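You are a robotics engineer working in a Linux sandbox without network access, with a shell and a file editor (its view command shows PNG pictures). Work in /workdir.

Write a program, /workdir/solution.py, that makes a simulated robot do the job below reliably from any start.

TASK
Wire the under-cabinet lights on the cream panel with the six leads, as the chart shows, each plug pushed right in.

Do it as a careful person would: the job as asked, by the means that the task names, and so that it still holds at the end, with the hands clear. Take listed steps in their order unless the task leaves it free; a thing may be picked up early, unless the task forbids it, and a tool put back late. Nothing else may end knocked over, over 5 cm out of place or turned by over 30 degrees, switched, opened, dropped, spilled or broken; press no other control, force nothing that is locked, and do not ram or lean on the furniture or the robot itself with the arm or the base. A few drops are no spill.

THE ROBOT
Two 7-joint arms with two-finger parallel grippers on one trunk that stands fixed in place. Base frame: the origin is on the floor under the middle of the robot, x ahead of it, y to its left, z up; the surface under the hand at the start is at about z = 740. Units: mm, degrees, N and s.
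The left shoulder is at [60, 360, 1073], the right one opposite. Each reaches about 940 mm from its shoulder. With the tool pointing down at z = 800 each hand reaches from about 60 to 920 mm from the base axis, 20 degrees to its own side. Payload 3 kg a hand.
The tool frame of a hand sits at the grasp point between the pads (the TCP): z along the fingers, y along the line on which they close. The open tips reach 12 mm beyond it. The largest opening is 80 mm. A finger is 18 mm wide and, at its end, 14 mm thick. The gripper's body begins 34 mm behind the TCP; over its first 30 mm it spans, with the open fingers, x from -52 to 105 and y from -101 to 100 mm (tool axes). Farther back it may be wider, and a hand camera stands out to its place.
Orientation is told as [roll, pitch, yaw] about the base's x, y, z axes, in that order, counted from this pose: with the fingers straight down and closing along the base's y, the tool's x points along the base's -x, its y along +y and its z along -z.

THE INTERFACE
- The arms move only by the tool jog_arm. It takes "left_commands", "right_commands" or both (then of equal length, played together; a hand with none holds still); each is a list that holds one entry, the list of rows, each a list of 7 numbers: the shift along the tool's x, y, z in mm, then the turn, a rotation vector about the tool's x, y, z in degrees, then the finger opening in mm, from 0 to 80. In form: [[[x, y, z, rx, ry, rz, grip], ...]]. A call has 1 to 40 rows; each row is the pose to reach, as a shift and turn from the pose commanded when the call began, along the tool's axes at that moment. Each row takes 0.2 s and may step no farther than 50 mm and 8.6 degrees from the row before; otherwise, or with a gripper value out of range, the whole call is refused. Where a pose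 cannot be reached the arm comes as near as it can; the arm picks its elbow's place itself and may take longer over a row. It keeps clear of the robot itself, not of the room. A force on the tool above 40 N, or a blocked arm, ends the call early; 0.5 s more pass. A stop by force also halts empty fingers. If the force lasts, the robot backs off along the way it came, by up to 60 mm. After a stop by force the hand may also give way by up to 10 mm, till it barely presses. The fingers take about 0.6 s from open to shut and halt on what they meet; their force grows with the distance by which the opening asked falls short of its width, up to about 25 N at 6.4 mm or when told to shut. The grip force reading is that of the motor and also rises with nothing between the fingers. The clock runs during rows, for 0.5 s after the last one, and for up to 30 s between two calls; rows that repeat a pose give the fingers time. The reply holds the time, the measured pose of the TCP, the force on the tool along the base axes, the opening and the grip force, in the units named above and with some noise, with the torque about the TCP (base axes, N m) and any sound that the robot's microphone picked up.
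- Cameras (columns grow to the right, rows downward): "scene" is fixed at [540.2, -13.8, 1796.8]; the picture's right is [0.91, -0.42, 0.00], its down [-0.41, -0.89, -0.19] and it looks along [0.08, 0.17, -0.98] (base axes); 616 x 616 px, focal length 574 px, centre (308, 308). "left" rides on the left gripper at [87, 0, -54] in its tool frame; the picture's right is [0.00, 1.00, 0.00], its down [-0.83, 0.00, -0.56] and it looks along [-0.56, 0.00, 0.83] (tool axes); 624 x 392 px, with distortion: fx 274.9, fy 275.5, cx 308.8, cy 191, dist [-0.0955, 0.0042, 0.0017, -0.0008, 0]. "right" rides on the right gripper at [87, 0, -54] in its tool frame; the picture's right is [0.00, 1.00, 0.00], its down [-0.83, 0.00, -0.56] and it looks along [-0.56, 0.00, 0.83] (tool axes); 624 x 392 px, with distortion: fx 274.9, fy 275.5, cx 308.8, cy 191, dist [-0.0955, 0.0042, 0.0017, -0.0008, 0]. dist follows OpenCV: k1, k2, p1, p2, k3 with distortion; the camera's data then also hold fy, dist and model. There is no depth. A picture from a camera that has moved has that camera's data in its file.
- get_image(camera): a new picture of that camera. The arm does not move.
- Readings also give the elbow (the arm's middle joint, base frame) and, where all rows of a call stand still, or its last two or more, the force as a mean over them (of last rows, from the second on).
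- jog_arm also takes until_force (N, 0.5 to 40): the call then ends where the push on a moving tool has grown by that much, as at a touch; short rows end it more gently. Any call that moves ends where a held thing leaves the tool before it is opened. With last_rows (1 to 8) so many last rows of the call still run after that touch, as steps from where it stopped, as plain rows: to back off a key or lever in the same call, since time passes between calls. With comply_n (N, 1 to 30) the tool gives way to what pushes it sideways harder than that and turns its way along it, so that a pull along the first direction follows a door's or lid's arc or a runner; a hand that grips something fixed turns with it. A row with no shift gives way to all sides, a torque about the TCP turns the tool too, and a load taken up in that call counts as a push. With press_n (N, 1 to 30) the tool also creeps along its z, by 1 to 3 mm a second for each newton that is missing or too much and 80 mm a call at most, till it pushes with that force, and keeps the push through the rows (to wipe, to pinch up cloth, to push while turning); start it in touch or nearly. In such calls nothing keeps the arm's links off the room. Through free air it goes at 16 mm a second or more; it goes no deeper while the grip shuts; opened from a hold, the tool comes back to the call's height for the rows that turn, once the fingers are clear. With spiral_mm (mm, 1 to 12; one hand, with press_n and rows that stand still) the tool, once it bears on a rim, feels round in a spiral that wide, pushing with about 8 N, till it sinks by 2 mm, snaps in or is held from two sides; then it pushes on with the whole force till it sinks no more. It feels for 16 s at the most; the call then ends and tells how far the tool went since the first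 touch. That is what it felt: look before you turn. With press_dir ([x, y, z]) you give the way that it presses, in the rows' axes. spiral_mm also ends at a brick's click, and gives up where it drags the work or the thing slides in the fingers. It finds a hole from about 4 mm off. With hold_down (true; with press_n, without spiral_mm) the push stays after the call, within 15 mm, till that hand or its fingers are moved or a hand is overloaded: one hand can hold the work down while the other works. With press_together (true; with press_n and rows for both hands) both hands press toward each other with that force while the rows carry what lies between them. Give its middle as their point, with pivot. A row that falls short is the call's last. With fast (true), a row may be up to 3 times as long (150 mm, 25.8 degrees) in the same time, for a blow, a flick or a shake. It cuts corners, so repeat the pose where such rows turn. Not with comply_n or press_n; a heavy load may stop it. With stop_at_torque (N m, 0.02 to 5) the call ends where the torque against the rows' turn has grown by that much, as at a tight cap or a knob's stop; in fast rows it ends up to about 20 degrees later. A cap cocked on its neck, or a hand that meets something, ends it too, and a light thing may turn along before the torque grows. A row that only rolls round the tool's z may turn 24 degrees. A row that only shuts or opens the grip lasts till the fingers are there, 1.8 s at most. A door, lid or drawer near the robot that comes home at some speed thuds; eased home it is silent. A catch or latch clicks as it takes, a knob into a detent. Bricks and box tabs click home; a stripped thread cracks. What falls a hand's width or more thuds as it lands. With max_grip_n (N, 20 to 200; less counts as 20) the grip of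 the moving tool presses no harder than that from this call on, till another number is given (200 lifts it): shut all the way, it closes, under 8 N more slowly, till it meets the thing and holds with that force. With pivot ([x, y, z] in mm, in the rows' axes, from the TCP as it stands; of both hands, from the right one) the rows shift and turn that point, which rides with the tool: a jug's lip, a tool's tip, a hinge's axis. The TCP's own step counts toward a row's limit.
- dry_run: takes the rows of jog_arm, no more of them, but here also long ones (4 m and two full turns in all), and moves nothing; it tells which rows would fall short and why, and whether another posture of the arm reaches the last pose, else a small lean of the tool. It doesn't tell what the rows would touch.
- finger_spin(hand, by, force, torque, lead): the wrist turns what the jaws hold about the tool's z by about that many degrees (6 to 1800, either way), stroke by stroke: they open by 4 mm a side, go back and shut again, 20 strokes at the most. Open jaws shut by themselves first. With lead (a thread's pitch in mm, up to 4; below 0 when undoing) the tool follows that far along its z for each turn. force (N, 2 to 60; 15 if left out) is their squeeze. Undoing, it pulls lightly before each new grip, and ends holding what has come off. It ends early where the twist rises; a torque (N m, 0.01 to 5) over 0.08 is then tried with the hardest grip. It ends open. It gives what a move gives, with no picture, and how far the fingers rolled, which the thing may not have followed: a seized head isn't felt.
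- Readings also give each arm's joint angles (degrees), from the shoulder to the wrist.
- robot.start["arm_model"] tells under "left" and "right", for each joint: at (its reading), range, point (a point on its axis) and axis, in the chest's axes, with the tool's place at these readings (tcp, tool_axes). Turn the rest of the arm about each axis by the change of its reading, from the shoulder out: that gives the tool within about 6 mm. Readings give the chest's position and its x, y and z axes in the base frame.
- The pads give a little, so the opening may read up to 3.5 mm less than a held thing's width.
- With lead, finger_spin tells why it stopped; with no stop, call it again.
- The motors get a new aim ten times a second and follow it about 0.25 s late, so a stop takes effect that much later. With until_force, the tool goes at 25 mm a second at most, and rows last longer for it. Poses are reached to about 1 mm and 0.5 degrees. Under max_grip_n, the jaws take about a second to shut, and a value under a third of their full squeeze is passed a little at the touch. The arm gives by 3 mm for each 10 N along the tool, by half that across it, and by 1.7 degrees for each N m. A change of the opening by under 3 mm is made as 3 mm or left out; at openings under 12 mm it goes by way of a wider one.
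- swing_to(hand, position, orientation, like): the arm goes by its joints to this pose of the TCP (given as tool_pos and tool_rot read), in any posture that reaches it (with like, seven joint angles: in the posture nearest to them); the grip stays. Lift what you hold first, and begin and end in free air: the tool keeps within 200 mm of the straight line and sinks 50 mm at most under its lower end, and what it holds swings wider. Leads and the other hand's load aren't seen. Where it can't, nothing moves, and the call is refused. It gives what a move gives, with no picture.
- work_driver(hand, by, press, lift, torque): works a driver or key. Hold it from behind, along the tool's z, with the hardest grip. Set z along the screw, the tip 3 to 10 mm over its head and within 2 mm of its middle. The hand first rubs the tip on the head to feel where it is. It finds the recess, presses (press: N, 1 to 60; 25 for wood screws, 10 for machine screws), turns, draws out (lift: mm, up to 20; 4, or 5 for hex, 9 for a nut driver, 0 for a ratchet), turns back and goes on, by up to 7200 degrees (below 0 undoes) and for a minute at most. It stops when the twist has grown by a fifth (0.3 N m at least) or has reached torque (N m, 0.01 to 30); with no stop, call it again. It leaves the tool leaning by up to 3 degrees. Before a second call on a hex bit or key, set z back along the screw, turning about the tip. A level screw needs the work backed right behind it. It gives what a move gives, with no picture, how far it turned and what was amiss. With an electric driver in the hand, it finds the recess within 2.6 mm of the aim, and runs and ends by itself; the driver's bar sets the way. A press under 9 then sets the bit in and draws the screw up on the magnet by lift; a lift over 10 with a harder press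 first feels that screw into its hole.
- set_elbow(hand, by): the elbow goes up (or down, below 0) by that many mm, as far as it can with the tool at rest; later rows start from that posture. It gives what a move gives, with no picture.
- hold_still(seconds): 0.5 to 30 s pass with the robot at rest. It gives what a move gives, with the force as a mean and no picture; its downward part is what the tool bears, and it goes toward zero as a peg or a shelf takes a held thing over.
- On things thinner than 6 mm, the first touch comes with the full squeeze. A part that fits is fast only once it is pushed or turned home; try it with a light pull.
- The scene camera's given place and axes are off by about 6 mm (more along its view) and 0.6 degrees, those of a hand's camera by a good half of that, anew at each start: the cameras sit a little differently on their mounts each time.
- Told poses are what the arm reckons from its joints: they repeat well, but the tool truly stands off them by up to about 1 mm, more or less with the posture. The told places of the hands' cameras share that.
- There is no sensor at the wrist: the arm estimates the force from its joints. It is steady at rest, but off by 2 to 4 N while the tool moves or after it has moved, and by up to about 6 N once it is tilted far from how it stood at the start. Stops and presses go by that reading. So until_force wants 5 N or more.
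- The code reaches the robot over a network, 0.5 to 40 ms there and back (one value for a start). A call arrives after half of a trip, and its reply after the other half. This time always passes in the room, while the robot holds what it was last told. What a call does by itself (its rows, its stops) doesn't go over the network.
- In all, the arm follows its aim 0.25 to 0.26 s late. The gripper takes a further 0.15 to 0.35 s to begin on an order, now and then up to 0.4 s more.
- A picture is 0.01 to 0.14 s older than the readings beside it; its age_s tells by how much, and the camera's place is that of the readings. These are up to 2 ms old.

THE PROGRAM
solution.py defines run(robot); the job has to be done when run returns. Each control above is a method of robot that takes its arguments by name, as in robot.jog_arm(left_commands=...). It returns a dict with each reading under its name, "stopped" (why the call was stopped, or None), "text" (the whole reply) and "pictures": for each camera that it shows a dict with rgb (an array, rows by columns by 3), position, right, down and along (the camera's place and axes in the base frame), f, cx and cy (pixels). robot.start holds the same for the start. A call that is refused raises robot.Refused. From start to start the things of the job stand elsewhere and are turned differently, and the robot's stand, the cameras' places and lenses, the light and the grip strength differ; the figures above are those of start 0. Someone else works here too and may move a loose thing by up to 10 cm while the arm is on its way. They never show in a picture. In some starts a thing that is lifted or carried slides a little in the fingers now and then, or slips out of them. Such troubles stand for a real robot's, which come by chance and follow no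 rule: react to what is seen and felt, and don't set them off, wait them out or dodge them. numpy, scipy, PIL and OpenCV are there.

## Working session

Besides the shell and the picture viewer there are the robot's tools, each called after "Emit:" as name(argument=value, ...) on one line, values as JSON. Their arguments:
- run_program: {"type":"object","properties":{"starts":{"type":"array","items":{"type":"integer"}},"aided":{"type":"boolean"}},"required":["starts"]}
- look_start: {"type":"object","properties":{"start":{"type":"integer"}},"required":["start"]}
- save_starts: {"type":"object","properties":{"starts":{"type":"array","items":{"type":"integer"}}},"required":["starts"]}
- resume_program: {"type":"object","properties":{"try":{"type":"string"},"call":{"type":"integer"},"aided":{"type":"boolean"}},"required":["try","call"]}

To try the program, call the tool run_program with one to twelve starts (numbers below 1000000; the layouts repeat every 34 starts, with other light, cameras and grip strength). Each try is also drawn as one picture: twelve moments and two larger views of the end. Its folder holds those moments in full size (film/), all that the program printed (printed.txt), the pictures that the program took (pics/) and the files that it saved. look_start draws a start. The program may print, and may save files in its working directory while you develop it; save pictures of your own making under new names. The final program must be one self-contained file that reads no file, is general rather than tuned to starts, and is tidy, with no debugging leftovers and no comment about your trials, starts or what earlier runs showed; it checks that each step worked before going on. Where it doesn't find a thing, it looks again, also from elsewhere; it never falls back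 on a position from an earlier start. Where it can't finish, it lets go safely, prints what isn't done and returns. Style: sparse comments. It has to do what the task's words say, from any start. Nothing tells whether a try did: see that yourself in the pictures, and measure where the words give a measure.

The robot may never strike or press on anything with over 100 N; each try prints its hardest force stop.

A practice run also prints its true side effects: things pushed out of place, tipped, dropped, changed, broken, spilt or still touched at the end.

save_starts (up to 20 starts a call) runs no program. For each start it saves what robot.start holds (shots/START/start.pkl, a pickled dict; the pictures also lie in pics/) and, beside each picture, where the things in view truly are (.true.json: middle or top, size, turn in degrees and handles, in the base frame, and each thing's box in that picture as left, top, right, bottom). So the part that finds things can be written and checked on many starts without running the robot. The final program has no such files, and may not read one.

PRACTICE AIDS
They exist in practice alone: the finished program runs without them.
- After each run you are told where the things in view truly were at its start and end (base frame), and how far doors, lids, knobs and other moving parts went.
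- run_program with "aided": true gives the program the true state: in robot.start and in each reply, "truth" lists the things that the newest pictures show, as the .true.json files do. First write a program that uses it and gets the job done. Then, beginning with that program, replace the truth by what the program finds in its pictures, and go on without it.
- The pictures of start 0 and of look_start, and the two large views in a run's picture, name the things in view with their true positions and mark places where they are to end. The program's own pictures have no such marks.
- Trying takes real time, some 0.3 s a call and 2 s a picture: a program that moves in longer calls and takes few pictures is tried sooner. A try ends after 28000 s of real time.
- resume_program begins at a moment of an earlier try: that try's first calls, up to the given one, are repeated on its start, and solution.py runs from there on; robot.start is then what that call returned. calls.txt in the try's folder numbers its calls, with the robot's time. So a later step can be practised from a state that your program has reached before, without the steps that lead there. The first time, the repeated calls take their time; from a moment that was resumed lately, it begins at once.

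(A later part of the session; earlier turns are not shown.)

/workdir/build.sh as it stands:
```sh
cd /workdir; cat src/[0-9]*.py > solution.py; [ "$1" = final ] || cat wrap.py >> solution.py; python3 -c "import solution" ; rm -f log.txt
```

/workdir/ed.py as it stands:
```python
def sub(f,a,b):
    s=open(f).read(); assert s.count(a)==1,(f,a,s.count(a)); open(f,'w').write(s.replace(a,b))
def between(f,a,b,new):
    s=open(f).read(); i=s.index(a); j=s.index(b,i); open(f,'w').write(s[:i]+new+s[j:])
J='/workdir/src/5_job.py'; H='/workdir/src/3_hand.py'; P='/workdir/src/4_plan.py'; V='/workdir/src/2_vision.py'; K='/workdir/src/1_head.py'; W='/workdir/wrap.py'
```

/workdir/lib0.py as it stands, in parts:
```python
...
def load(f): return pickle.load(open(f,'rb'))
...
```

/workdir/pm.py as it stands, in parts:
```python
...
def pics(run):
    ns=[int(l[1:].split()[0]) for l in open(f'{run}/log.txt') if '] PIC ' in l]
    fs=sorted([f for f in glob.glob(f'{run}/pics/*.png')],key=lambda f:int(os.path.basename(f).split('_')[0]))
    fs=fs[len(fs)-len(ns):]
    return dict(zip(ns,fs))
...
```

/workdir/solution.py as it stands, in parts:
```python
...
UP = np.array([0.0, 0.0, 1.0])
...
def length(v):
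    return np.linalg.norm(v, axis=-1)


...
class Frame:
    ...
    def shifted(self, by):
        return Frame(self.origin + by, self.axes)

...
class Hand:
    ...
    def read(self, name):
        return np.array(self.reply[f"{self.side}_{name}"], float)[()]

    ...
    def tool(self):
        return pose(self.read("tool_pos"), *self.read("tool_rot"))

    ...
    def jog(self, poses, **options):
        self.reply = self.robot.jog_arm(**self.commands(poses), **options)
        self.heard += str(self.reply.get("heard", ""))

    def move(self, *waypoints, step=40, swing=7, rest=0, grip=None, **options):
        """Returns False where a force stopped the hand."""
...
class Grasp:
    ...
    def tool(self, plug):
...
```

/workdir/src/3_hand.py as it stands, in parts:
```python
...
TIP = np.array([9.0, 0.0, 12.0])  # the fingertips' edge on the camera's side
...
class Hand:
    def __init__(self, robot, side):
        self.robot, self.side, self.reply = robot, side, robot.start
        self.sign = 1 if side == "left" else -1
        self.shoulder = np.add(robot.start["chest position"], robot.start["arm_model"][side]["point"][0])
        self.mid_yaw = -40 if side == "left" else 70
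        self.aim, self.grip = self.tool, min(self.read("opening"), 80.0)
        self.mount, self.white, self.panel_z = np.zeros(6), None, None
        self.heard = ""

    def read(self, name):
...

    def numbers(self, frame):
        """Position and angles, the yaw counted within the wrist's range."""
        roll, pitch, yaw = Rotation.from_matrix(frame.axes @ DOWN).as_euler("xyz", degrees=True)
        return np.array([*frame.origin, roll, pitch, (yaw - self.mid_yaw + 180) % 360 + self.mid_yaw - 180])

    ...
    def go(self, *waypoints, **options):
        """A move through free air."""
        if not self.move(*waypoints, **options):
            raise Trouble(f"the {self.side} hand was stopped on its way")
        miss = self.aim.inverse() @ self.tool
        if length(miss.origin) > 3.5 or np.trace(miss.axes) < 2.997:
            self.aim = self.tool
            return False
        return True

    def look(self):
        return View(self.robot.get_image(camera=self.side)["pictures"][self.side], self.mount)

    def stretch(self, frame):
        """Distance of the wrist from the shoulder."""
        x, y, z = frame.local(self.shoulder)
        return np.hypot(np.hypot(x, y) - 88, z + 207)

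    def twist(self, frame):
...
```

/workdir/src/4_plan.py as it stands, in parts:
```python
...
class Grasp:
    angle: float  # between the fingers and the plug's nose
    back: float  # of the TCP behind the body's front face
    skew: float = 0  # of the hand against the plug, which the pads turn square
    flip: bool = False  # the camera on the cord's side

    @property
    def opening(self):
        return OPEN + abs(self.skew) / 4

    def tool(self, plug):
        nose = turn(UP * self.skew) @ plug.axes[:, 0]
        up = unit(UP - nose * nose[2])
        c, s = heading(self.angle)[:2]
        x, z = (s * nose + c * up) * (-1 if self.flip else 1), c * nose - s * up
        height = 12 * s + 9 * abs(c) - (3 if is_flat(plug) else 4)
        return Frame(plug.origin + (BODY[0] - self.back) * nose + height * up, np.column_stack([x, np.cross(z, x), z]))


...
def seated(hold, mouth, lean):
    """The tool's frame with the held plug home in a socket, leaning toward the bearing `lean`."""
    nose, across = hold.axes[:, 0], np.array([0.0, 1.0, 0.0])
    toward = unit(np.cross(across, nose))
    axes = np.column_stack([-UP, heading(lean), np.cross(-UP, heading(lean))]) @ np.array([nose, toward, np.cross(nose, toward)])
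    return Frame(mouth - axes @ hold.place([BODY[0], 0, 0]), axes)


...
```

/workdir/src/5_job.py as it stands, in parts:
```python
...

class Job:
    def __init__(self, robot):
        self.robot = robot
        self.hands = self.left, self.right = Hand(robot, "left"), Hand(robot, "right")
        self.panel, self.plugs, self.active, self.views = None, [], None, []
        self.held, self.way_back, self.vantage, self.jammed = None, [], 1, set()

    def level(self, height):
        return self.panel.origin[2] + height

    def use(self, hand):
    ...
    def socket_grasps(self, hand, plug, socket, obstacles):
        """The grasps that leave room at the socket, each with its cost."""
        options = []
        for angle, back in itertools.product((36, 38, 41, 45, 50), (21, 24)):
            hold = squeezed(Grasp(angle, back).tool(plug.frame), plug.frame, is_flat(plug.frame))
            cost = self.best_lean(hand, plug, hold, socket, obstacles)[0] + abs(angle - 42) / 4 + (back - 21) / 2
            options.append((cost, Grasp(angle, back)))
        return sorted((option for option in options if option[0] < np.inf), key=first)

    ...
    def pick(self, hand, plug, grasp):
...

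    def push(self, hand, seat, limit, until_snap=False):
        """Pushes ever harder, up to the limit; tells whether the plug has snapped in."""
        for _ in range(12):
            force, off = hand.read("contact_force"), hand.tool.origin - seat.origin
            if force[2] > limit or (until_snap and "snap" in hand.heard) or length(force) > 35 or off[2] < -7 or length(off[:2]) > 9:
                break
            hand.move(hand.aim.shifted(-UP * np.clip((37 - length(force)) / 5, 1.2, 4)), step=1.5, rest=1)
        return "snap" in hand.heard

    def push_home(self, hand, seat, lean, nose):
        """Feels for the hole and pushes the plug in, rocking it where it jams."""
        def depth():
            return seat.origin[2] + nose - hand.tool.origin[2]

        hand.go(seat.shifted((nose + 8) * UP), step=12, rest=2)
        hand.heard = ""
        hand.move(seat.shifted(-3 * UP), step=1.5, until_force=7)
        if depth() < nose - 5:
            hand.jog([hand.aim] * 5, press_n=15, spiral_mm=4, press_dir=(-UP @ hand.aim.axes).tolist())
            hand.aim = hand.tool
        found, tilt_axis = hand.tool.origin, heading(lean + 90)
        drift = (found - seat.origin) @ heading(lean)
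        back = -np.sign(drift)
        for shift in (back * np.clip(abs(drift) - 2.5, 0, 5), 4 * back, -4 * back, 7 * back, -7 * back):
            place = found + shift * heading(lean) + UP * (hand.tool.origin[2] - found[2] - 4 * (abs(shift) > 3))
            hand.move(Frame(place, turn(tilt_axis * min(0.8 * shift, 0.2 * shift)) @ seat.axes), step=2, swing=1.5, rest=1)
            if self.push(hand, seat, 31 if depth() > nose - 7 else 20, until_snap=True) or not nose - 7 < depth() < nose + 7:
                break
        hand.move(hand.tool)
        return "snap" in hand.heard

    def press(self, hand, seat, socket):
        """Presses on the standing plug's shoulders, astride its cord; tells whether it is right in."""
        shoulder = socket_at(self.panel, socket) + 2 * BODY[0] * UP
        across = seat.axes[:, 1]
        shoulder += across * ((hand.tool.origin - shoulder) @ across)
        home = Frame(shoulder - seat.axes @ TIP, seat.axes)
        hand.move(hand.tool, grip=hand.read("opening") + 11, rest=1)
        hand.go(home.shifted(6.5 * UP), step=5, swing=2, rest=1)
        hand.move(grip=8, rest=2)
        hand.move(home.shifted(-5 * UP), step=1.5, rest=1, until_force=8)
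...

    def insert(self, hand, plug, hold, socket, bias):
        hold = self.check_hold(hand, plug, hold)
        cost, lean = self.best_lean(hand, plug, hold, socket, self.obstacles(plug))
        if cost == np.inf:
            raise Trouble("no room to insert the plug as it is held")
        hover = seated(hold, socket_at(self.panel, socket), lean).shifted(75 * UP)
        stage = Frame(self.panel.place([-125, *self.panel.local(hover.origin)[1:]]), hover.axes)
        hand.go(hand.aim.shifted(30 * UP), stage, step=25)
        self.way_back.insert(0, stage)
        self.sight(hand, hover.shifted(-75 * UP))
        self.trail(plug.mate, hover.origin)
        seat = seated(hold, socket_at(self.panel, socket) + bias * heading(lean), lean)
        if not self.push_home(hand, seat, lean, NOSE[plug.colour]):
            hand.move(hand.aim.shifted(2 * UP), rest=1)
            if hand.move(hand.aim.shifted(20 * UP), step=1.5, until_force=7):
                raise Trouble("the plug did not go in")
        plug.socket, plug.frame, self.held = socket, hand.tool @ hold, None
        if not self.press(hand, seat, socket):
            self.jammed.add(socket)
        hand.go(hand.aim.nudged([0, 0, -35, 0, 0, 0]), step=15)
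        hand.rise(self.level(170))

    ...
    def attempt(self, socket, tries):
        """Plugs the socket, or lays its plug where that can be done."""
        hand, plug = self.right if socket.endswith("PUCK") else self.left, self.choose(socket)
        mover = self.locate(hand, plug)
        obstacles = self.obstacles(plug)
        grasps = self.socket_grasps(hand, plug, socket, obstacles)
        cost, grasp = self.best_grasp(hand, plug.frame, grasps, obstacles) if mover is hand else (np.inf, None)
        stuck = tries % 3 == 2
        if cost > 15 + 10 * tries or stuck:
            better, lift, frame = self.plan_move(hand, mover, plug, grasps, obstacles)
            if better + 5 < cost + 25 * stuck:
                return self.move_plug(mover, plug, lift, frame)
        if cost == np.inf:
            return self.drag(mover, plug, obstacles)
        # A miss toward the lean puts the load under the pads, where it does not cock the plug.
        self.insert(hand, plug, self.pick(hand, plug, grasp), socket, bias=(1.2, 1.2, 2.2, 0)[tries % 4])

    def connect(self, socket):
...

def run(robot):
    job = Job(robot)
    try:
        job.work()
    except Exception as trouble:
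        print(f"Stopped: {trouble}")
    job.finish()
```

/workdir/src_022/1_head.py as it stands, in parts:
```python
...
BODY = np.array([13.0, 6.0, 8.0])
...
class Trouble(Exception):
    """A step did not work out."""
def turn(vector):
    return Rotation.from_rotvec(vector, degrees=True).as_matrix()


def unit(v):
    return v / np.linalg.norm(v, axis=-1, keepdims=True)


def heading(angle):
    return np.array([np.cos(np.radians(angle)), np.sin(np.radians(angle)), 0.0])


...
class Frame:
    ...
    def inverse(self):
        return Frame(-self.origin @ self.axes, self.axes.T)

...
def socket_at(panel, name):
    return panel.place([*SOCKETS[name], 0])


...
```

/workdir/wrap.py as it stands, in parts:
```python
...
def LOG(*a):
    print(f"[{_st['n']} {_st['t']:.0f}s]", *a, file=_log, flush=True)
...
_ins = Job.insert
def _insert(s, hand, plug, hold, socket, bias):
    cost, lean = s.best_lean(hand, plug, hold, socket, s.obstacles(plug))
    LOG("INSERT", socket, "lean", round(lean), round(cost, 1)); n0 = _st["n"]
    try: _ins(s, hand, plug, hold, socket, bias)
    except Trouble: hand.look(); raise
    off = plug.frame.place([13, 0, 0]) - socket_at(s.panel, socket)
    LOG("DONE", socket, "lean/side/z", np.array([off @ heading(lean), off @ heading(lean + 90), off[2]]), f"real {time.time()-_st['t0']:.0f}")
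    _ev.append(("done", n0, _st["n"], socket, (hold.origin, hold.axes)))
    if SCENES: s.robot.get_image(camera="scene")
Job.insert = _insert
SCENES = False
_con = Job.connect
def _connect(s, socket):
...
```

```bash
cd /workdir && cat > dout.py <<'E'
import pickle,glob,re,sys,numpy as np
from solution import pose,Frame
np.set_printoptions(suppress=True,precision=1)
for d in sorted(sum([glob.glob(f'runs/{p}*') for p in sys.argv[2:]],[])):
    ev=pickle.load(open(d+'/ev.pkl','rb')); pics={e[1]:e for e in ev if e[0]=='pic' and e[4]}
    for l in open(d+'/log.txt'):
        if not l.startswith('['): continue
        n=int(l[1:].split()[0])
        if ' refine ' in l: ref=(n,l)
        if ' PLAN ' in l: plan=l
        if f' INSERT {sys.argv[1]} ' in l:
            k,r=ref; est=np.array([float(x) for x in re.search(r'\w \[(.*?)\]',r)[1].split()])
            def near(k,p): return min((t for t in pics[k][4] if 'plug' in t['name']),key=lambda t:np.linalg.norm(np.array(t['centre'])-p))
            t=near(k,est); e=pics[n+1]; t2=near(n+1,np.array(e[3][e[2]+'_tool_pos']))
            print(d[5:].replace('start',''),re.search(r'lean \d+',l)[0],re.sub(r'\(.*','',r.split('] ',2)[2]).strip(),'est-true',est-t['centre'],'z',t['centre'][2],'tilt',t['tilt'],'->',t2['tilt'],re.search(r'angle=(\d+), back=(\d+), skew=(-?\d+)',plan).groups())
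E
python3 dout.py "DIMMER OUT" 025_ 031_
```

```text
025_1 lean 165 yaw 179.0 el -7.1 roll 91.7 q 1.01 est-true [2.1 0.1 0.6] z 753.0 tilt 85 -> 85 ('50', '21', '12')
025_14 lean 150 yaw 163.7 el -16.2 roll 96.3 q 0.80 est-true [0.7 0.7 0.6] z 755.0 tilt 75 -> 76 ('45', '21', '-12')
025_15 lean 90 yaw -158.9 el 0.0 roll 90.0 q 0.98 est-true [-0.2 -0.4 -0.2] z 752.0 tilt 90 -> 91 ('41', '21', '12')
025_16 lean 150 yaw 169.0 el -16.2 roll 92.9 q 0.83 est-true [ 0.4 -0.2  0. ] z 755.0 tilt 75 -> 81 ('45', '21', '0')
025_17 lean 150 yaw 164.3 el -17.4 roll 94.4 q 1.11 est-true [1.3 0.  1.2] z 755.0 tilt 74 -> 80 ('45', '21', '0')
025_18 lean 90 yaw 171.8 el -15.3 roll 93.2 q 0.91 est-true [ 1.7 -0.4  0.3] z 755.0 tilt 75 -> 88 ('41', '21', '0')
025_19 lean 165 yaw -179.2 el -8.8 roll 1.2 q 0.91 est-true [0.9 0.6 1.5] z 755.0 tilt 84 -> 85 ('50', '21', '-12')
025_20 lean 90 yaw 168.6 el -14.2 roll 90.9 q 1.09 est-true [-0.1 -0.1  0.7] z 755.0 tilt 75 -> 89 ('38', '21', '0')
025_21 lean 90 yaw 171.8 el -14.2 roll 92.6 q 1.15 est-true [-0.5 -1.2 -0.5] z 755.0 tilt 75 -> 90 ('38', '21', '0')
025_23 lean 164 yaw 165.3 el -15.9 roll 93.3 q 1.15 est-true [ 0.2 -0.7  0.1] z 755.0 tilt 75 -> 75 ('50', '21', '0')
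025_5 lean 150 yaw 168.6 el -17.4 roll 94.4 q 1.04 est-true [ 0.6 -1.4 -0.1] z 755.0 tilt 74 -> 80 ('45', '21', '0')
025_7 lean 165 yaw 162.7 el -14.9 roll 87.3 q 0.67 est-true [1.2 0.5 0. ] z 755.0 tilt 77 -> 78 ('50', '21', '24')
031_15 lean 165 yaw 168.1 el -16.1 roll 92.5 q 1.03 est-true [ 0.2 -1.2  0.6] z 755.0 tilt 75 -> 85 ('41', '21', '0')
031_20 lean 165 yaw -153.6 el 0.0 roll 90.0 q 1.17 est-true [ 0.1  0.8 -0.5] z 752.0 tilt 90 -> 90 ('41', '21', '12')
031_24 lean 165 yaw 167.6 el -17.2 roll 93.2 q 1.13 est-true [ 0.9 -2.1  0.5] z 755.0 tilt 75 -> 76 ('50', '21', '0')
031_25 lean 165 yaw 177.2 el 0.0 roll 90.0 q 0.77 est-true [-0.3  0.4 -1.6] z 753.0 tilt 86 -> 85 ('50', '21', '12')
031_26 lean 165 yaw -152.9 el 0.5 roll 92.1 q 0.92 est-true [ 0.1 -0.3  1.3] z 752.0 tilt 90 -> 90 ('41', '21', '12')
031_27 lean 165 yaw 168.2 el -16.1 roll 92.8 q 1.07 est-true [ 1.8 -0.7 -0.1] z 755.0 tilt 75 -> 76 ('50', '21', '0')
031_28 lean 90 yaw 148.5 el -17.7 roll 0.9 q 0.99 est-true [0.1 0.2 0.6] z 757.0 tilt 75 -> 79 ('38', '21', '0')
031_29 lean 165 yaw -153.7 el -0.0 roll 90.0 q 0.81 est-true [-0.3 -0.1 -0.3] z 752.0 tilt 90 -> 90 ('50', '21', '12')
031_30 lean 165 yaw 165.2 el -11.7 roll 89.1 q 0.96 est-true [-0.1 -0.4  1.7] z 755.0 tilt 74 -> 89 ('45', '21', '0')
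031_31 lean 165 yaw 168.6 el -17.2 roll 94.6 q 0.99 est-true [ 1.6  0.1 -0.2] z 755.0 tilt 75 -> 75 ('50', '21', '0')
031_32 lean 150 yaw -155.6 el -9.1 roll 2.4 q 1.02 est-true [-0.3 -1.1  0.3] z 756.0 tilt 82 -> 83 ('41', '21', '12')
031_33 lean 165 yaw 168.6 el -16.6 roll 93.9 q 1.08 est-true [1.1 0.1 0.5] z 755.0 tilt 74 -> 74 ('50', '21', '0')
```

```bash
cd /workdir && cat > snapf.py <<'E'
import sys,re,glob,pickle,numpy as np
num=lambda s:[float(x) for x in re.findall(r'-?\d+\.?\d*',s)]
for pre in sys.argv[1:]:
  for d in sorted(glob.glob(f'runs/{pre}*')):
    prev=None; out=[]; zs=[]; on=False
    for l in open(d+'/log.txt'):
        if 'INSERT' in l: on=True
        if on and ' jog ' in l:
            b=re.findall(r'\[([^\]]*)\]',l); F=num(b[3])
            if ' snap' in l: out.append('sp' if 'spiral' in l else '%d'%prev[2]); on=False
            prev=F
        if 'push_home True' in l: zs.append(num(l.split('off')[1])[2])
    ev=pickle.load(open(d+'/ev.pkl','rb')); ff={'left':[], 'right':[]}
    for e in ev:
        if e[0]=='pic' and e[2]!='scene' and 10<e[3][e[2]+'_opening']<12: ff[e[2]].append(e[3][e[2]+'_finger_force'])
    print(d[5:].replace('start',''),'grip %.1f %.1f'%(np.mean(ff['left']),np.mean(ff['right'])),' '.join(out),'| slid min %.1f med %.1f'%(min(zs),np.median(zs)))
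E
python3 snapf.py 025_ 031_
```

```text
025_1 grip 28.9 29.1 sp sp sp 8 15 sp 28 15 sp 12 26 11 | slid min -4.5 med 0.0
025_14 grip 36.9 36.9 sp sp 11 15 12 sp 11 11 sp 16 15 13 | slid min -2.8 med -0.4
025_15 grip 27.9 28.0 24 15 sp 12 sp 20 19 12 13 17 13 | slid min -1.0 med 0.1
025_16 grip 37.0 37.1 20 sp 15 10 11 16 sp 29 16 20 16 15 | slid min -2.5 med -0.9
025_17 grip 39.9 40.0 14 sp sp sp sp sp 17 29 sp 18 19 sp | slid min -2.5 med -0.7
025_18 grip 39.0 39.1 sp sp 16 18 sp 11 15 20 12 13 sp 9 | slid min -1.5 med -0.1
025_19 grip 31.0 30.8 sp sp sp sp sp sp 13 18 sp sp 17 16 | slid min -1.7 med -0.4
025_20 grip 44.1 43.9 sp sp 17 13 sp 18 15 31 15 18 sp 15 | slid min -2.2 med -0.4
025_21 grip 41.0 41.0 sp sp 15 sp sp sp 17 22 sp 12 13 15 | slid min -2.3 med -0.6
025_23 grip 36.1 36.0 20 13 sp 10 15 sp 20 16 17 11 13 17 | slid min -1.1 med 0.1
025_5 grip 39.0 39.0 11 15 18 sp 14 12 9 17 10 12 11 16 | slid min -1.4 med 0.2
025_7 grip 32.0 32.1 33 sp sp 11 11 sp 31 14 9 14 17 10 | slid min -2.7 med -1.1
031_15 grip 28.1 28.2 28 14 sp 15 16 11 18 13 12 15 10 | slid min -1.3 med -0.2
031_20 grip 43.9 43.9 sp sp 22 17 sp sp 16 13 14 21 sp 16 | slid min -1.1 med -0.6
031_24 grip 30.1 30.0 31 23 11 sp sp 20 15 14 sp 15 20 21 | slid min -1.9 med -0.1
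031_25 grip 39.9 39.9 sp 17 sp 14 sp 14 sp 32 17 8 15 sp | slid min -2.1 med -0.5
031_26 grip 27.9 28.1 27 18 sp 15 25 sp 13 18 sp 13 9 8 | slid min -2.9 med -1.0
031_27 grip 45.1 44.9 15 9 7 sp 16 14 19 9 16 18 17 16 | slid min -1.9 med 0.2
031_28 grip 28.1 28.1 sp 13 sp sp 13 sp 13 16 16 sp 7 14 | slid min -1.9 med -1.1
031_29 grip 31.0 30.9 31 6 14 sp sp sp 20 27 15 14 5 24 | slid min -3.3 med -0.9
031_30 grip 27.0 27.2 sp sp 16 16 21 sp 8 24 sp 13 16 8 | slid min -3.4 med -0.1
031_31 grip 44.0 44.1 9 13 15 sp 13 15 16 19 17 15 17 14 | slid min -3.1 med -0.7
031_32 grip 35.0 35.0 22 sp sp 10 23 sp sp 12 16 15 17 17 | slid min -1.2 med 0.1
031_33 grip 44.9 45.0 sp 7 13 sp 13 sp 11 12 sp 6 10 19 | slid min -2.8 med -0.4
```

```bash
cd /workdir && ls runs/031_start24; sed -n '90,94p' runs/031_start24/calls.txt | cut -c1-600; grep -h -o "stopped in row.*" runs/031_start24/log.txt | sed 's/[0-9]\+/N/g' | sort | uniq -c; cat exp1.py | head -40
```

```text
calls.txt
ev.pkl
film
film.png
log.txt
pics
printed.txt
solution.py
90 142.3 s jog_arm
91 145.1 s jog_arm
92 162.3 s jog_arm
93 163.4 s jog_arm
94 164.8 s jog_arm
      2 stopped in row N (left hand): it sank and bears again, or is held from two sides; the comm  [-N.N, -N.N, -N.N]
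      1 stopped in row N (left hand): it sank and bears again, or is held from two sides; the comm  [-N.N, N.N, -N.N]
      1 stopped in row N (left hand): it sank and bears again, or is held from two sides; the comm snap [-N.N, -N.N, -N.N]
      1 stopped in row N (left hand): it sank and bears again, or is held from two sides; the comm snap [N.N, N.N, -N.N]
     10 stopped in row N (left hand): the force on the tool changed by as much as was asked; the   
      9 stopped in row N (left hand): the force on the tool changed by as much as was asked; the c  
      1 stopped in row N (right hand): it sank and bears again, or is held from two sides; the com snap [-N.N, N.N, -N.N]
      1 stopped in row N (right hand): the force on the tool changed by as much as was asked; the  
      4 stopped in row N (right hand): the force on the tool changed by as much as was asked; the   
      1 stopped in row N (right hand): the force on the tool passed its limit at N N (the reading  
```

```bash
cd /workdir && cat > exp1.py <<'E'

def _run(robot):
    h = Hand(robot, "left"); h.grip = 0
    def P(tag): print(tag, h.tool.origin, h.read("tool_rot"), h.read("contact_force"), h.read("opening"), h.reply["stopped"], h.reply.get("heard"))
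    P("start")
    h.jog([h.aim] * 5, press_n=15, spiral_mm=4, press_dir=(-UP @ h.aim.axes).tolist()); P("spiral")
    print(h.reply["text"][:1500]); print([k for k in h.reply])
    h.aim = h.tool
    h.move(h.aim.shifted(-4 * UP), step=1, until_force=5); P("sync")
    h.move(rest=2); P("rest")
    zero = np.array([1.5, 1, 2])
    for k in range(9):
        f = h.read("contact_force") - zero
        if f[2] > 31 or "snap" in h.heard: break
        h.move(h.aim.shifted(-UP * np.clip((37 - length(f)) / 5, 1.2, 4) + np.array([0.3 * f[0] - 0.7, 0, 0])), step=1.5, rest=1); P("push")
E
(cat src/[0-9]*.py wrap.py exp1.py) > solution.py; python3 -c "import solution"
```

```text
(no output)
```

Emit:
resume_program(try="031_start24", call=91, aided=true)

```text
start 24: the program ran to its end; ended at 154 s after 3 calls; force stops 0; side effects: lights lead white4 a is still touched; picture: runs/032_start24/film.png
truly, at the start (base frame, mm): red supply lead middle [570.0, 345.0, 749.0]; red supply plug middle [570.0, 511.0, 754.0], turned -75.0 degrees; red supply plug middle [570.0, 179.0, 754.0], turned -53.0 degrees; red supply lead middle [622.0, 345.0, 749.0]; red supply plug middle [622.0, 511.0, 754.0], turned -75.0 degrees; red supply plug middle [622.0, 179.0, 754.0], turned -53.0 degrees; grey sensor lead middle [674.0, 345.0, 749.0]; grey sensor plug middle [674.0, 513.0, 754.0], turned -79.0 degrees; grey sensor plug middle [674.0, 177.0, 754.0], turned -57.0 degrees; white lamp lead middle [570.0, -85.0, 749.0]; white lamp plug middle [570.0, 80.0, 754.0], turned -71.0 degrees; white lamp plug middle [570.0, -251.0, 754.0], turned -59.0 degrees; white lamp lead middle [622.0, -85.0, 749.0]; white lamp plug middle [622.0, 80.0, 754.0], turned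 -71.0 degrees; white lamp plug middle [622.0, -251.0, 754.0], turned -59.0 degrees; white lamp lead middle [674.0, -85.0, 749.0]
truly, at the end (base frame, mm): red supply lead middle [570.0, 345.0, 749.0]; red supply plug middle [570.0, 511.0, 754.0], turned -112.0 degrees; red supply plug middle [569.0, 180.0, 754.0], turned -44.0 degrees; red supply lead middle [622.0, 345.0, 749.0]; red supply plug middle [622.0, 511.0, 754.0], turned -70.0 degrees; red supply plug middle [621.0, 180.0, 754.0], turned 0.0 degrees; grey sensor lead middle [674.0, 345.0, 749.0]; grey sensor plug middle [674.0, 513.0, 754.0], turned -97.0 degrees; grey sensor plug middle [673.0, 177.0, 754.0], turned -54.0 degrees; white lamp lead middle [570.0, -85.0, 749.0]; white lamp plug middle [569.0, 81.0, 754.0], turned -83.0 degrees; white lamp plug middle [569.0, -250.0, 754.0], turned -58.0 degrees; white lamp lead middle [764.0, -40.0, 795.0]; white lamp plug middle [814.0, 56.0, 791.0], turned -90.0 degrees; white lamp plug middle [662.0, -151.0, 754.0], turned -115.0 degrees; white lamp lead middle [767.0, -86.0, 794.0]
start [815.2  65.1 805.9] [ -0.3 -41.2 -90.1] [3.8 0.8 1.1] 11.2 stopped in row 12 (left hand): the force on the tool changed by as much as was asked; the commanded pose now lies on the row's line, as far along as the tool got None
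spiral [813.9  67.1 800.1] [  1.8 -44.1 -91.6] [1.8 1.1 4.4] 11.2 stopped in row 5 (left hand): it sank and bears again, or is held from two sides; the commanded pose is now the measured one snap
time_s: 151.7
left_tool_pos: [813.9, 67.1, 800.1]
left_tool_rot: [1.8, -44.1, -91.6]
left_contact_force: [1.8, 1.1, 4.4]
left_mean force: [1.67, 1.0, 10.98]
left_torque: [0.0, -0.13, -0.15]
left_opening: 11.2
left_finger_force: 29.9
left_joint angles: [-8.7, 76.1, 42.3, 59.0, 4.5, 46.4, -91.5]
left_elbow: [386.0, 354.0, 1090.1]
right_tool_pos: [430.0, -429.7, 999.7]
right_tool_rot: [0.1, 0.0, 0.0]
right_contact_force: [1.0, -0.7, -0.8]
right_mean force: [2.0, -0.97, 0.03]
right_torque: [0.05, 0.16, 0.16]
right_opening: 80.1
right_finger_force: 0.0
right_joint angles: [1.9, -25.2, -12.9, 155.2, -7.0, 49.6, -5.3]
right_elbow: [-1.1, -380.0, 1392.9]
left joints allow a turn about the tool's z of: [130.0, -220.0]
the left tool went since the first touch: [-1.6, 2.1, -5.8]
chest position: [0.0, 0.0, 1073.0]
chest axes: [[1.0, 0.0, 0.0], [0.0, 1.0, 0.0], [0.0, 0.0, 1.0]]
heard: snap
stopped in row 5 (left hand): it sank and bears again, or is held from two sides; the commanded pose is now the measured one
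['stopped', 'text', 'time_s', 'left_tool_pos', 'left_tool_rot', 'left_contact_force', 'left_mean force', 'left_torque', 'left_opening', 'left_finger_force', 'left_joint angles', 'left_elbow', 'right_tool_pos', 'right_tool_rot', 'right_contact_force', 'right_mean force', 'right_torque', 'right_opening', 'right_finger_force', 'right_joint angles', 'right_elbow', "left joints allow a turn about the tool's z of", 'the left tool went since the first touch', 'chest position', 'chest axes', 'heard', 'stopped in row 5 (left hand)', 'truth', 'pictures']
sync [813.9  67.1 800.1] [  1.8 -44.1 -91.6] [2.2 0.6 3.8] 11.2 stopped in row 4 (left hand): the force on the tool changed by as much as was asked; the commanded pose now lies on the row's line, as far along as the tool got None
rest [813.9  67.1 800.1] [  1.8 -44.1 -91.6] [2.  0.7 3.7] 11.2 None None
```

```bash
cd /workdir && cat > sy.py <<'E'
import sys,re,glob,numpy as np
num=lambda s:[float(x) for x in re.findall(r'-?\d+\.?\d*',s)]
A=[];B=[]
for pre in sys.argv[1:]:
  for d in sorted(glob.glob(f'runs/{pre}*')):
    rows=None; last={'l':False,'r':False}; line=[]
    for l in open(d+'/log.txt'):
        if ' INSERT ' in l: rows=[]
        if rows is None: continue
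        if ' jog ' in l: rows.append((l,np.array(num(re.findall(r'\[([^\]]*)\]',l)[1]))))
        if 'push_home' in l:
            seat=rows[-1][1]-np.array(num(l.split('off')[1])[:3]); i=[k for k,r in enumerate(rows) if "'until_force': 7" in r[0]][0]
            h=re.search(r'jog (\w)',rows[i][0])[1]; e=(rows[i-1][1]-seat)[:2]
            (A if last[h] else B).append(e); to='spiral' in rows[i+1][0] and 'stopped' not in rows[i+1][0]
            if 'spiral' in rows[i+1][0]: last[h]=to
            line.append('%.1f%s'%(np.hypot(*e),'T' if to else '')); rows=None
    print(d[5:],' '.join(line))
for X in A,B: X=np.array(X); print(len(X),X.mean(0).round(2),X.std(0).round(2))
E
python3 sy.py 031_
```

```text
031_start15 0.4 0.4 0.1 0.4 0.3 1.1 0.4 0.9T 1.1T 1.8 0.1 0.3
031_start20 0.5 0.7 0.5 0.2 0.4 0.4 0.2 2.0 0.4T 1.4 0.4 0.6
031_start24 0.7 0.3T 0.5T 0.3 0.6 0.8 0.3 0.9T 0.4 0.6 0.7T 0.7T
031_start25 0.4 0.1 0.3 0.3T 0.8 0.6 0.2 0.8 0.4 0.9 0.3 0.3 0.5 0.7
031_start26 0.1T 1.0 0.5 0.2 0.2 0.5 0.1 1.4T 0.6 0.8 0.4 0.5
031_start27 0.3 1.5 0.5 0.5 0.9 0.8 0.4 0.2 0.6 0.6T 0.2 0.4
031_start28 0.5 1.7 0.1 2.0 0.9 0.5 0.1 1.4 2.0 0.3 0.5 1.7
031_start29 0.4 1.4T 0.2 0.1 0.4 1.1 0.5 1.2 0.4 0.9 0.2 0.2
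031_start30 0.9 0.9 0.4 0.4T 0.1 1.6 0.3 0.4T 1.4 0.8 0.5 0.6
031_start31 0.1 1.6 0.4 0.5 0.6 0.4 0.2 1.2 0.4 0.7 0.5 0.6
031_start32 0.1 0.3 0.8 0.4 0.3 1.3 0.1 0.4 0.6 0.7 0.6 0.8
031_start33 0.2 0.9 0.9 0.5 0.5 1.1 0.1 0.6T 0.5 1.2 0.4 0.4
15 [0.28 0.16] [0.66 0.52]
131 [0.17 0.07] [0.48 0.53]
```

```bash
cd /workdir && cp -r src src_031 && python3 - <<'E'
from ed import *
sub(H,'''        miss = self.aim.inverse() @ self.tool
        if length(miss.origin) > 3.5 or np.trace(miss.axes) < 2.997:
            self.aim = self.tool
            return False
        return True
''','''        miss = self.aim.inverse() @ self.tool
        shift, angle = length(miss.origin), np.degrees(Rotation.from_matrix(miss.axes).magnitude())
        if shift > 0.7 or angle > 1:
            self.aim = self.tool
        self.idle = self.read("contact_force")
        return shift < 3.5 and angle < 3

    def ease(self):
        """Gives way until the force is as it last was in free air."""
        for _ in range(5):
            if length(self.load) > 3:
                self.move(self.aim.shifted(0.35 * self.load), step=3, rest=1)
        self.aim = self.tool
''')
sub(H,'''        self.heard = ""
''','''        self.heard, self.idle = "", np.zeros(3)
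''')
sub(H,'''    def numbers(self, frame):''','''    @property
    def load(self):
        return self.read("contact_force") - self.idle

    def numbers(self, frame):''')
between(J,'    def push(self, hand','    def insert(self','''    def push(self, hand, seat, limit, until_snap=False):
        """Pushes ever harder up to the limit, and gives way sideways, since a side load wedges the plug."""
        across = seat.axes[:, 1]
        along = np.cross(across, UP)
        for _ in range(12):
            force, off = hand.read("contact_force"), hand.tool.origin - seat.origin
            if force[2] > limit or (until_snap and "snap" in hand.heard) or length(force) > 35 or off[2] < -4 or length(off[:2]) > 9:
                break
            side = across * (hand.load @ across) + along * (hand.load @ along - np.clip(hand.load @ along, -3, 3))
            hand.move(hand.aim.shifted(0.25 * side + PUSH * np.clip((37 - length(force)) / 5, 1.2, 4)), step=1.5, rest=1)
        return "snap" in hand.heard

    def push_home(self, hand, seat, lean, nose):
        """Feels for the hole and pushes the plug in, rocking it where it jams; tells whether it snapped in."""
        def height():
            return hand.tool.origin[2] - seat.origin[2]

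        hand.go(seat.shifted((nose + 8) * UP), step=12, rest=2)
        hand.heard = ""
        hand.move(seat.shifted(-3 * UP), step=1.5, until_force=7)
        if height() > 5:
            hand.jog([hand.aim] * 5, press_n=15, spiral_mm=4, press_dir=(-UP @ hand.aim.axes).tolist())
            hand.aim = hand.tool
            if not hand.reply["stopped"]:
                hand.ease()
        found, tilt_axis = hand.tool.origin, heading(lean + 90)
        drift = (found - seat.origin) @ heading(lean)
        back = -np.sign(drift) or -1
        for shift in (back * np.clip(abs(drift) - 2.5, 0, 5), 4 * back, -4 * back, 7 * back):
            place = found + shift * heading(lean) + UP * (hand.tool.origin[2] - found[2] - 4 * (abs(shift) > 3))
            hand.move(Frame(place, turn(tilt_axis * min(0.8 * shift, 0.2 * shift)) @ seat.axes), step=2, swing=1.5, rest=1)
            if self.push(hand, seat, 31 if height() < 7 else 20, until_snap=True) or not -3 < height() < 7:
                break
        hand.move(hand.tool)
        return "snap" in hand.heard

    def press(self, hand, seat, socket):
        """Presses on the standing plug's shoulders, astride its cord; tells whether it is right in."""
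        shoulder = socket_at(self.panel, socket) + 2 * BODY[0] * UP
        across = seat.axes[:, 1]
        shoulder += across * ((hand.tool.origin - shoulder) @ across)
        home = Frame(shoulder - seat.axes @ TIP, seat.axes)
        hand.move(hand.tool, grip=hand.read("opening") + 11, rest=1)
        hand.go(home.shifted(7.5 * UP), step=5, swing=2, rest=1)
        hand.go(home.shifted(6.5 * UP), grip=8, rest=2)
        hand.move(home.shifted(-5 * UP), step=1.5, rest=1, until_force=8)
        for rock in (0, 3, -3, 6, -6):
            if rock:
                hand.move(Frame(hand.tool.origin + rock / 2 * unit(np.cross(across, UP)), turn(across * rock) @ seat.axes), step=2, swing=2)
            snapped = self.push(hand, home, 29)
            height = hand.tool.origin[2] - home.origin[2]
            if height < (1.8 if snapped else -3):
                break
        hand.move(hand.tool.shifted(3 * UP), step=3, rest=1)
        hand.move(grip=22, rest=1)
        return snapped and height < 1.8

''')
sub(J,'''            hand.move(hand.aim.shifted(2 * UP), rest=1)
            if hand.move(hand.aim.shifted(20 * UP), step=1.5, until_force=7):
                raise Trouble("the plug did not go in")
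''','''            hand.ease()
            slipped = hand.tool.origin[2] < seat.origin[2] - 1
            if not (slipped and tries > 1) and hand.move(hand.aim.shifted(25 * UP), step=1.5, until_force=12):
                raise Trouble("the plug did not go in")
''')
sub(J,'def insert(self, hand, plug, hold, socket, bias):','def insert(self, hand, plug, hold, socket, tries):')
sub(J,'''        seat = seated(hold, socket_at(self.panel, socket) + bias * heading(lean), lean)
''','''        # A miss toward the lean puts the load under the pads, where it does not cock the plug.
        seat = seated(hold, socket_at(self.panel, socket) + BIAS[tries % len(BIAS)] * heading(lean), lean)
''')
sub(J,'''        # A miss toward the lean puts the load under the pads, where it does not cock the plug.
        self.insert(hand, plug, self.pick(hand, plug, grasp), socket, bias=(1.2, 1.2, 2.2, 0)[tries % 4])
''','''        self.insert(hand, plug, self.pick(hand, plug, grasp), socket, tries)
''')
sub(J,'''

class Job:''','''BIAS = (1.2, 1.2, 0, 2.4)
PUSH = np.array([-0.2, 0.0, -1.0])  # a loaded arm gives forward


class Job:''')
sub(J,'''        options = []
        for angle, back in itertools.product((36, 38, 41, 45, 50), (21, 24)):''','''        options = []
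        least = 33 - np.degrees(np.arcsin(plug.frame.axes[2, 0]))  # a flatter hand would press a rising cord down
        for angle, back in itertools.product((36, 38, 41, 45, 50), (21, 24)):''')
sub(J,'''            options.append((cost, Grasp(angle, back)))''','''            options.append((cost + np.clip(least - angle, 0, 12), Grasp(angle, back)))''')
sub(W,'''def _insert(s, hand, plug, hold, socket, bias):''','''def _insert(s, hand, plug, hold, socket, bias):
    _st["miss"] = np.zeros(3)
    if STRESS and not _st.get(socket):
        _st[socket] = 1; _st["miss"] = np.array([_rng.uniform(-4.5, 4), _rng.uniform(-2.5, 2.5), 0]); LOG("MISS", _st["miss"])''')
sub(W,'''SCENES = False
''','''SCENES = False; STRESS = False; _rng = None
_ph = Job.push_home
def _push_home(s, hand, seat, lean, nose):
    return _ph(s, hand, seat.shifted(_st["miss"] @ np.array([heading(lean), heading(lean + 90), UP])), lean, nose)
Job.push_home = _push_home
''')
sub(W,'''def run(robot):
    try:''','''def run(robot):
    global _rng; _rng = np.random.default_rng(int(robot.start["pictures"]["scene"]["rgb"].sum()))
    try:''')
E
sed -i 's/STRESS = False/STRESS = True/' wrap.py; sh build.sh; sed -n '/def insert/,/def trail/p' src/5_job.py
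```

```text
    def insert(self, hand, plug, hold, socket, tries):
        hold = self.check_hold(hand, plug, hold)
        cost, lean = self.best_lean(hand, plug, hold, socket, self.obstacles(plug))
        if cost == np.inf:
            raise Trouble("no room to insert the plug as it is held")
        hover = seated(hold, socket_at(self.panel, socket), lean).shifted(75 * UP)
        stage = Frame(self.panel.place([-125, *self.panel.local(hover.origin)[1:]]), hover.axes)
        hand.go(hand.aim.shifted(30 * UP), stage, step=25)
        self.way_back.insert(0, stage)
        self.sight(hand, hover.shifted(-75 * UP))
        self.trail(plug.mate, hover.origin)
        # A miss toward the lean puts the load under the pads, where it does not cock the plug.
        seat = seated(hold, socket_at(self.panel, socket) + BIAS[tries % len(BIAS)] * heading(lean), lean)
        if not self.push_home(hand, seat, lean, NOSE[plug.colour]):
            hand.ease()
            slipped = hand.tool.origin[2] < seat.origin[2] - 1
            if not (slipped and tries > 1) and hand.move(hand.aim.shifted(25 * UP), step=1.5, until_force=12):
                raise Trouble("the plug did not go in")
        plug.socket, plug.frame, self.held = socket, hand.tool @ hold, None
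        if not self.press(hand, seat, socket):
            self.jammed.add(socket)
        hand.go(hand.aim.nudged([0, 0, -35, 0, 0, 0]), step=15)
        hand.rise(self.level(170))

    def trail(self, plug, point):
```

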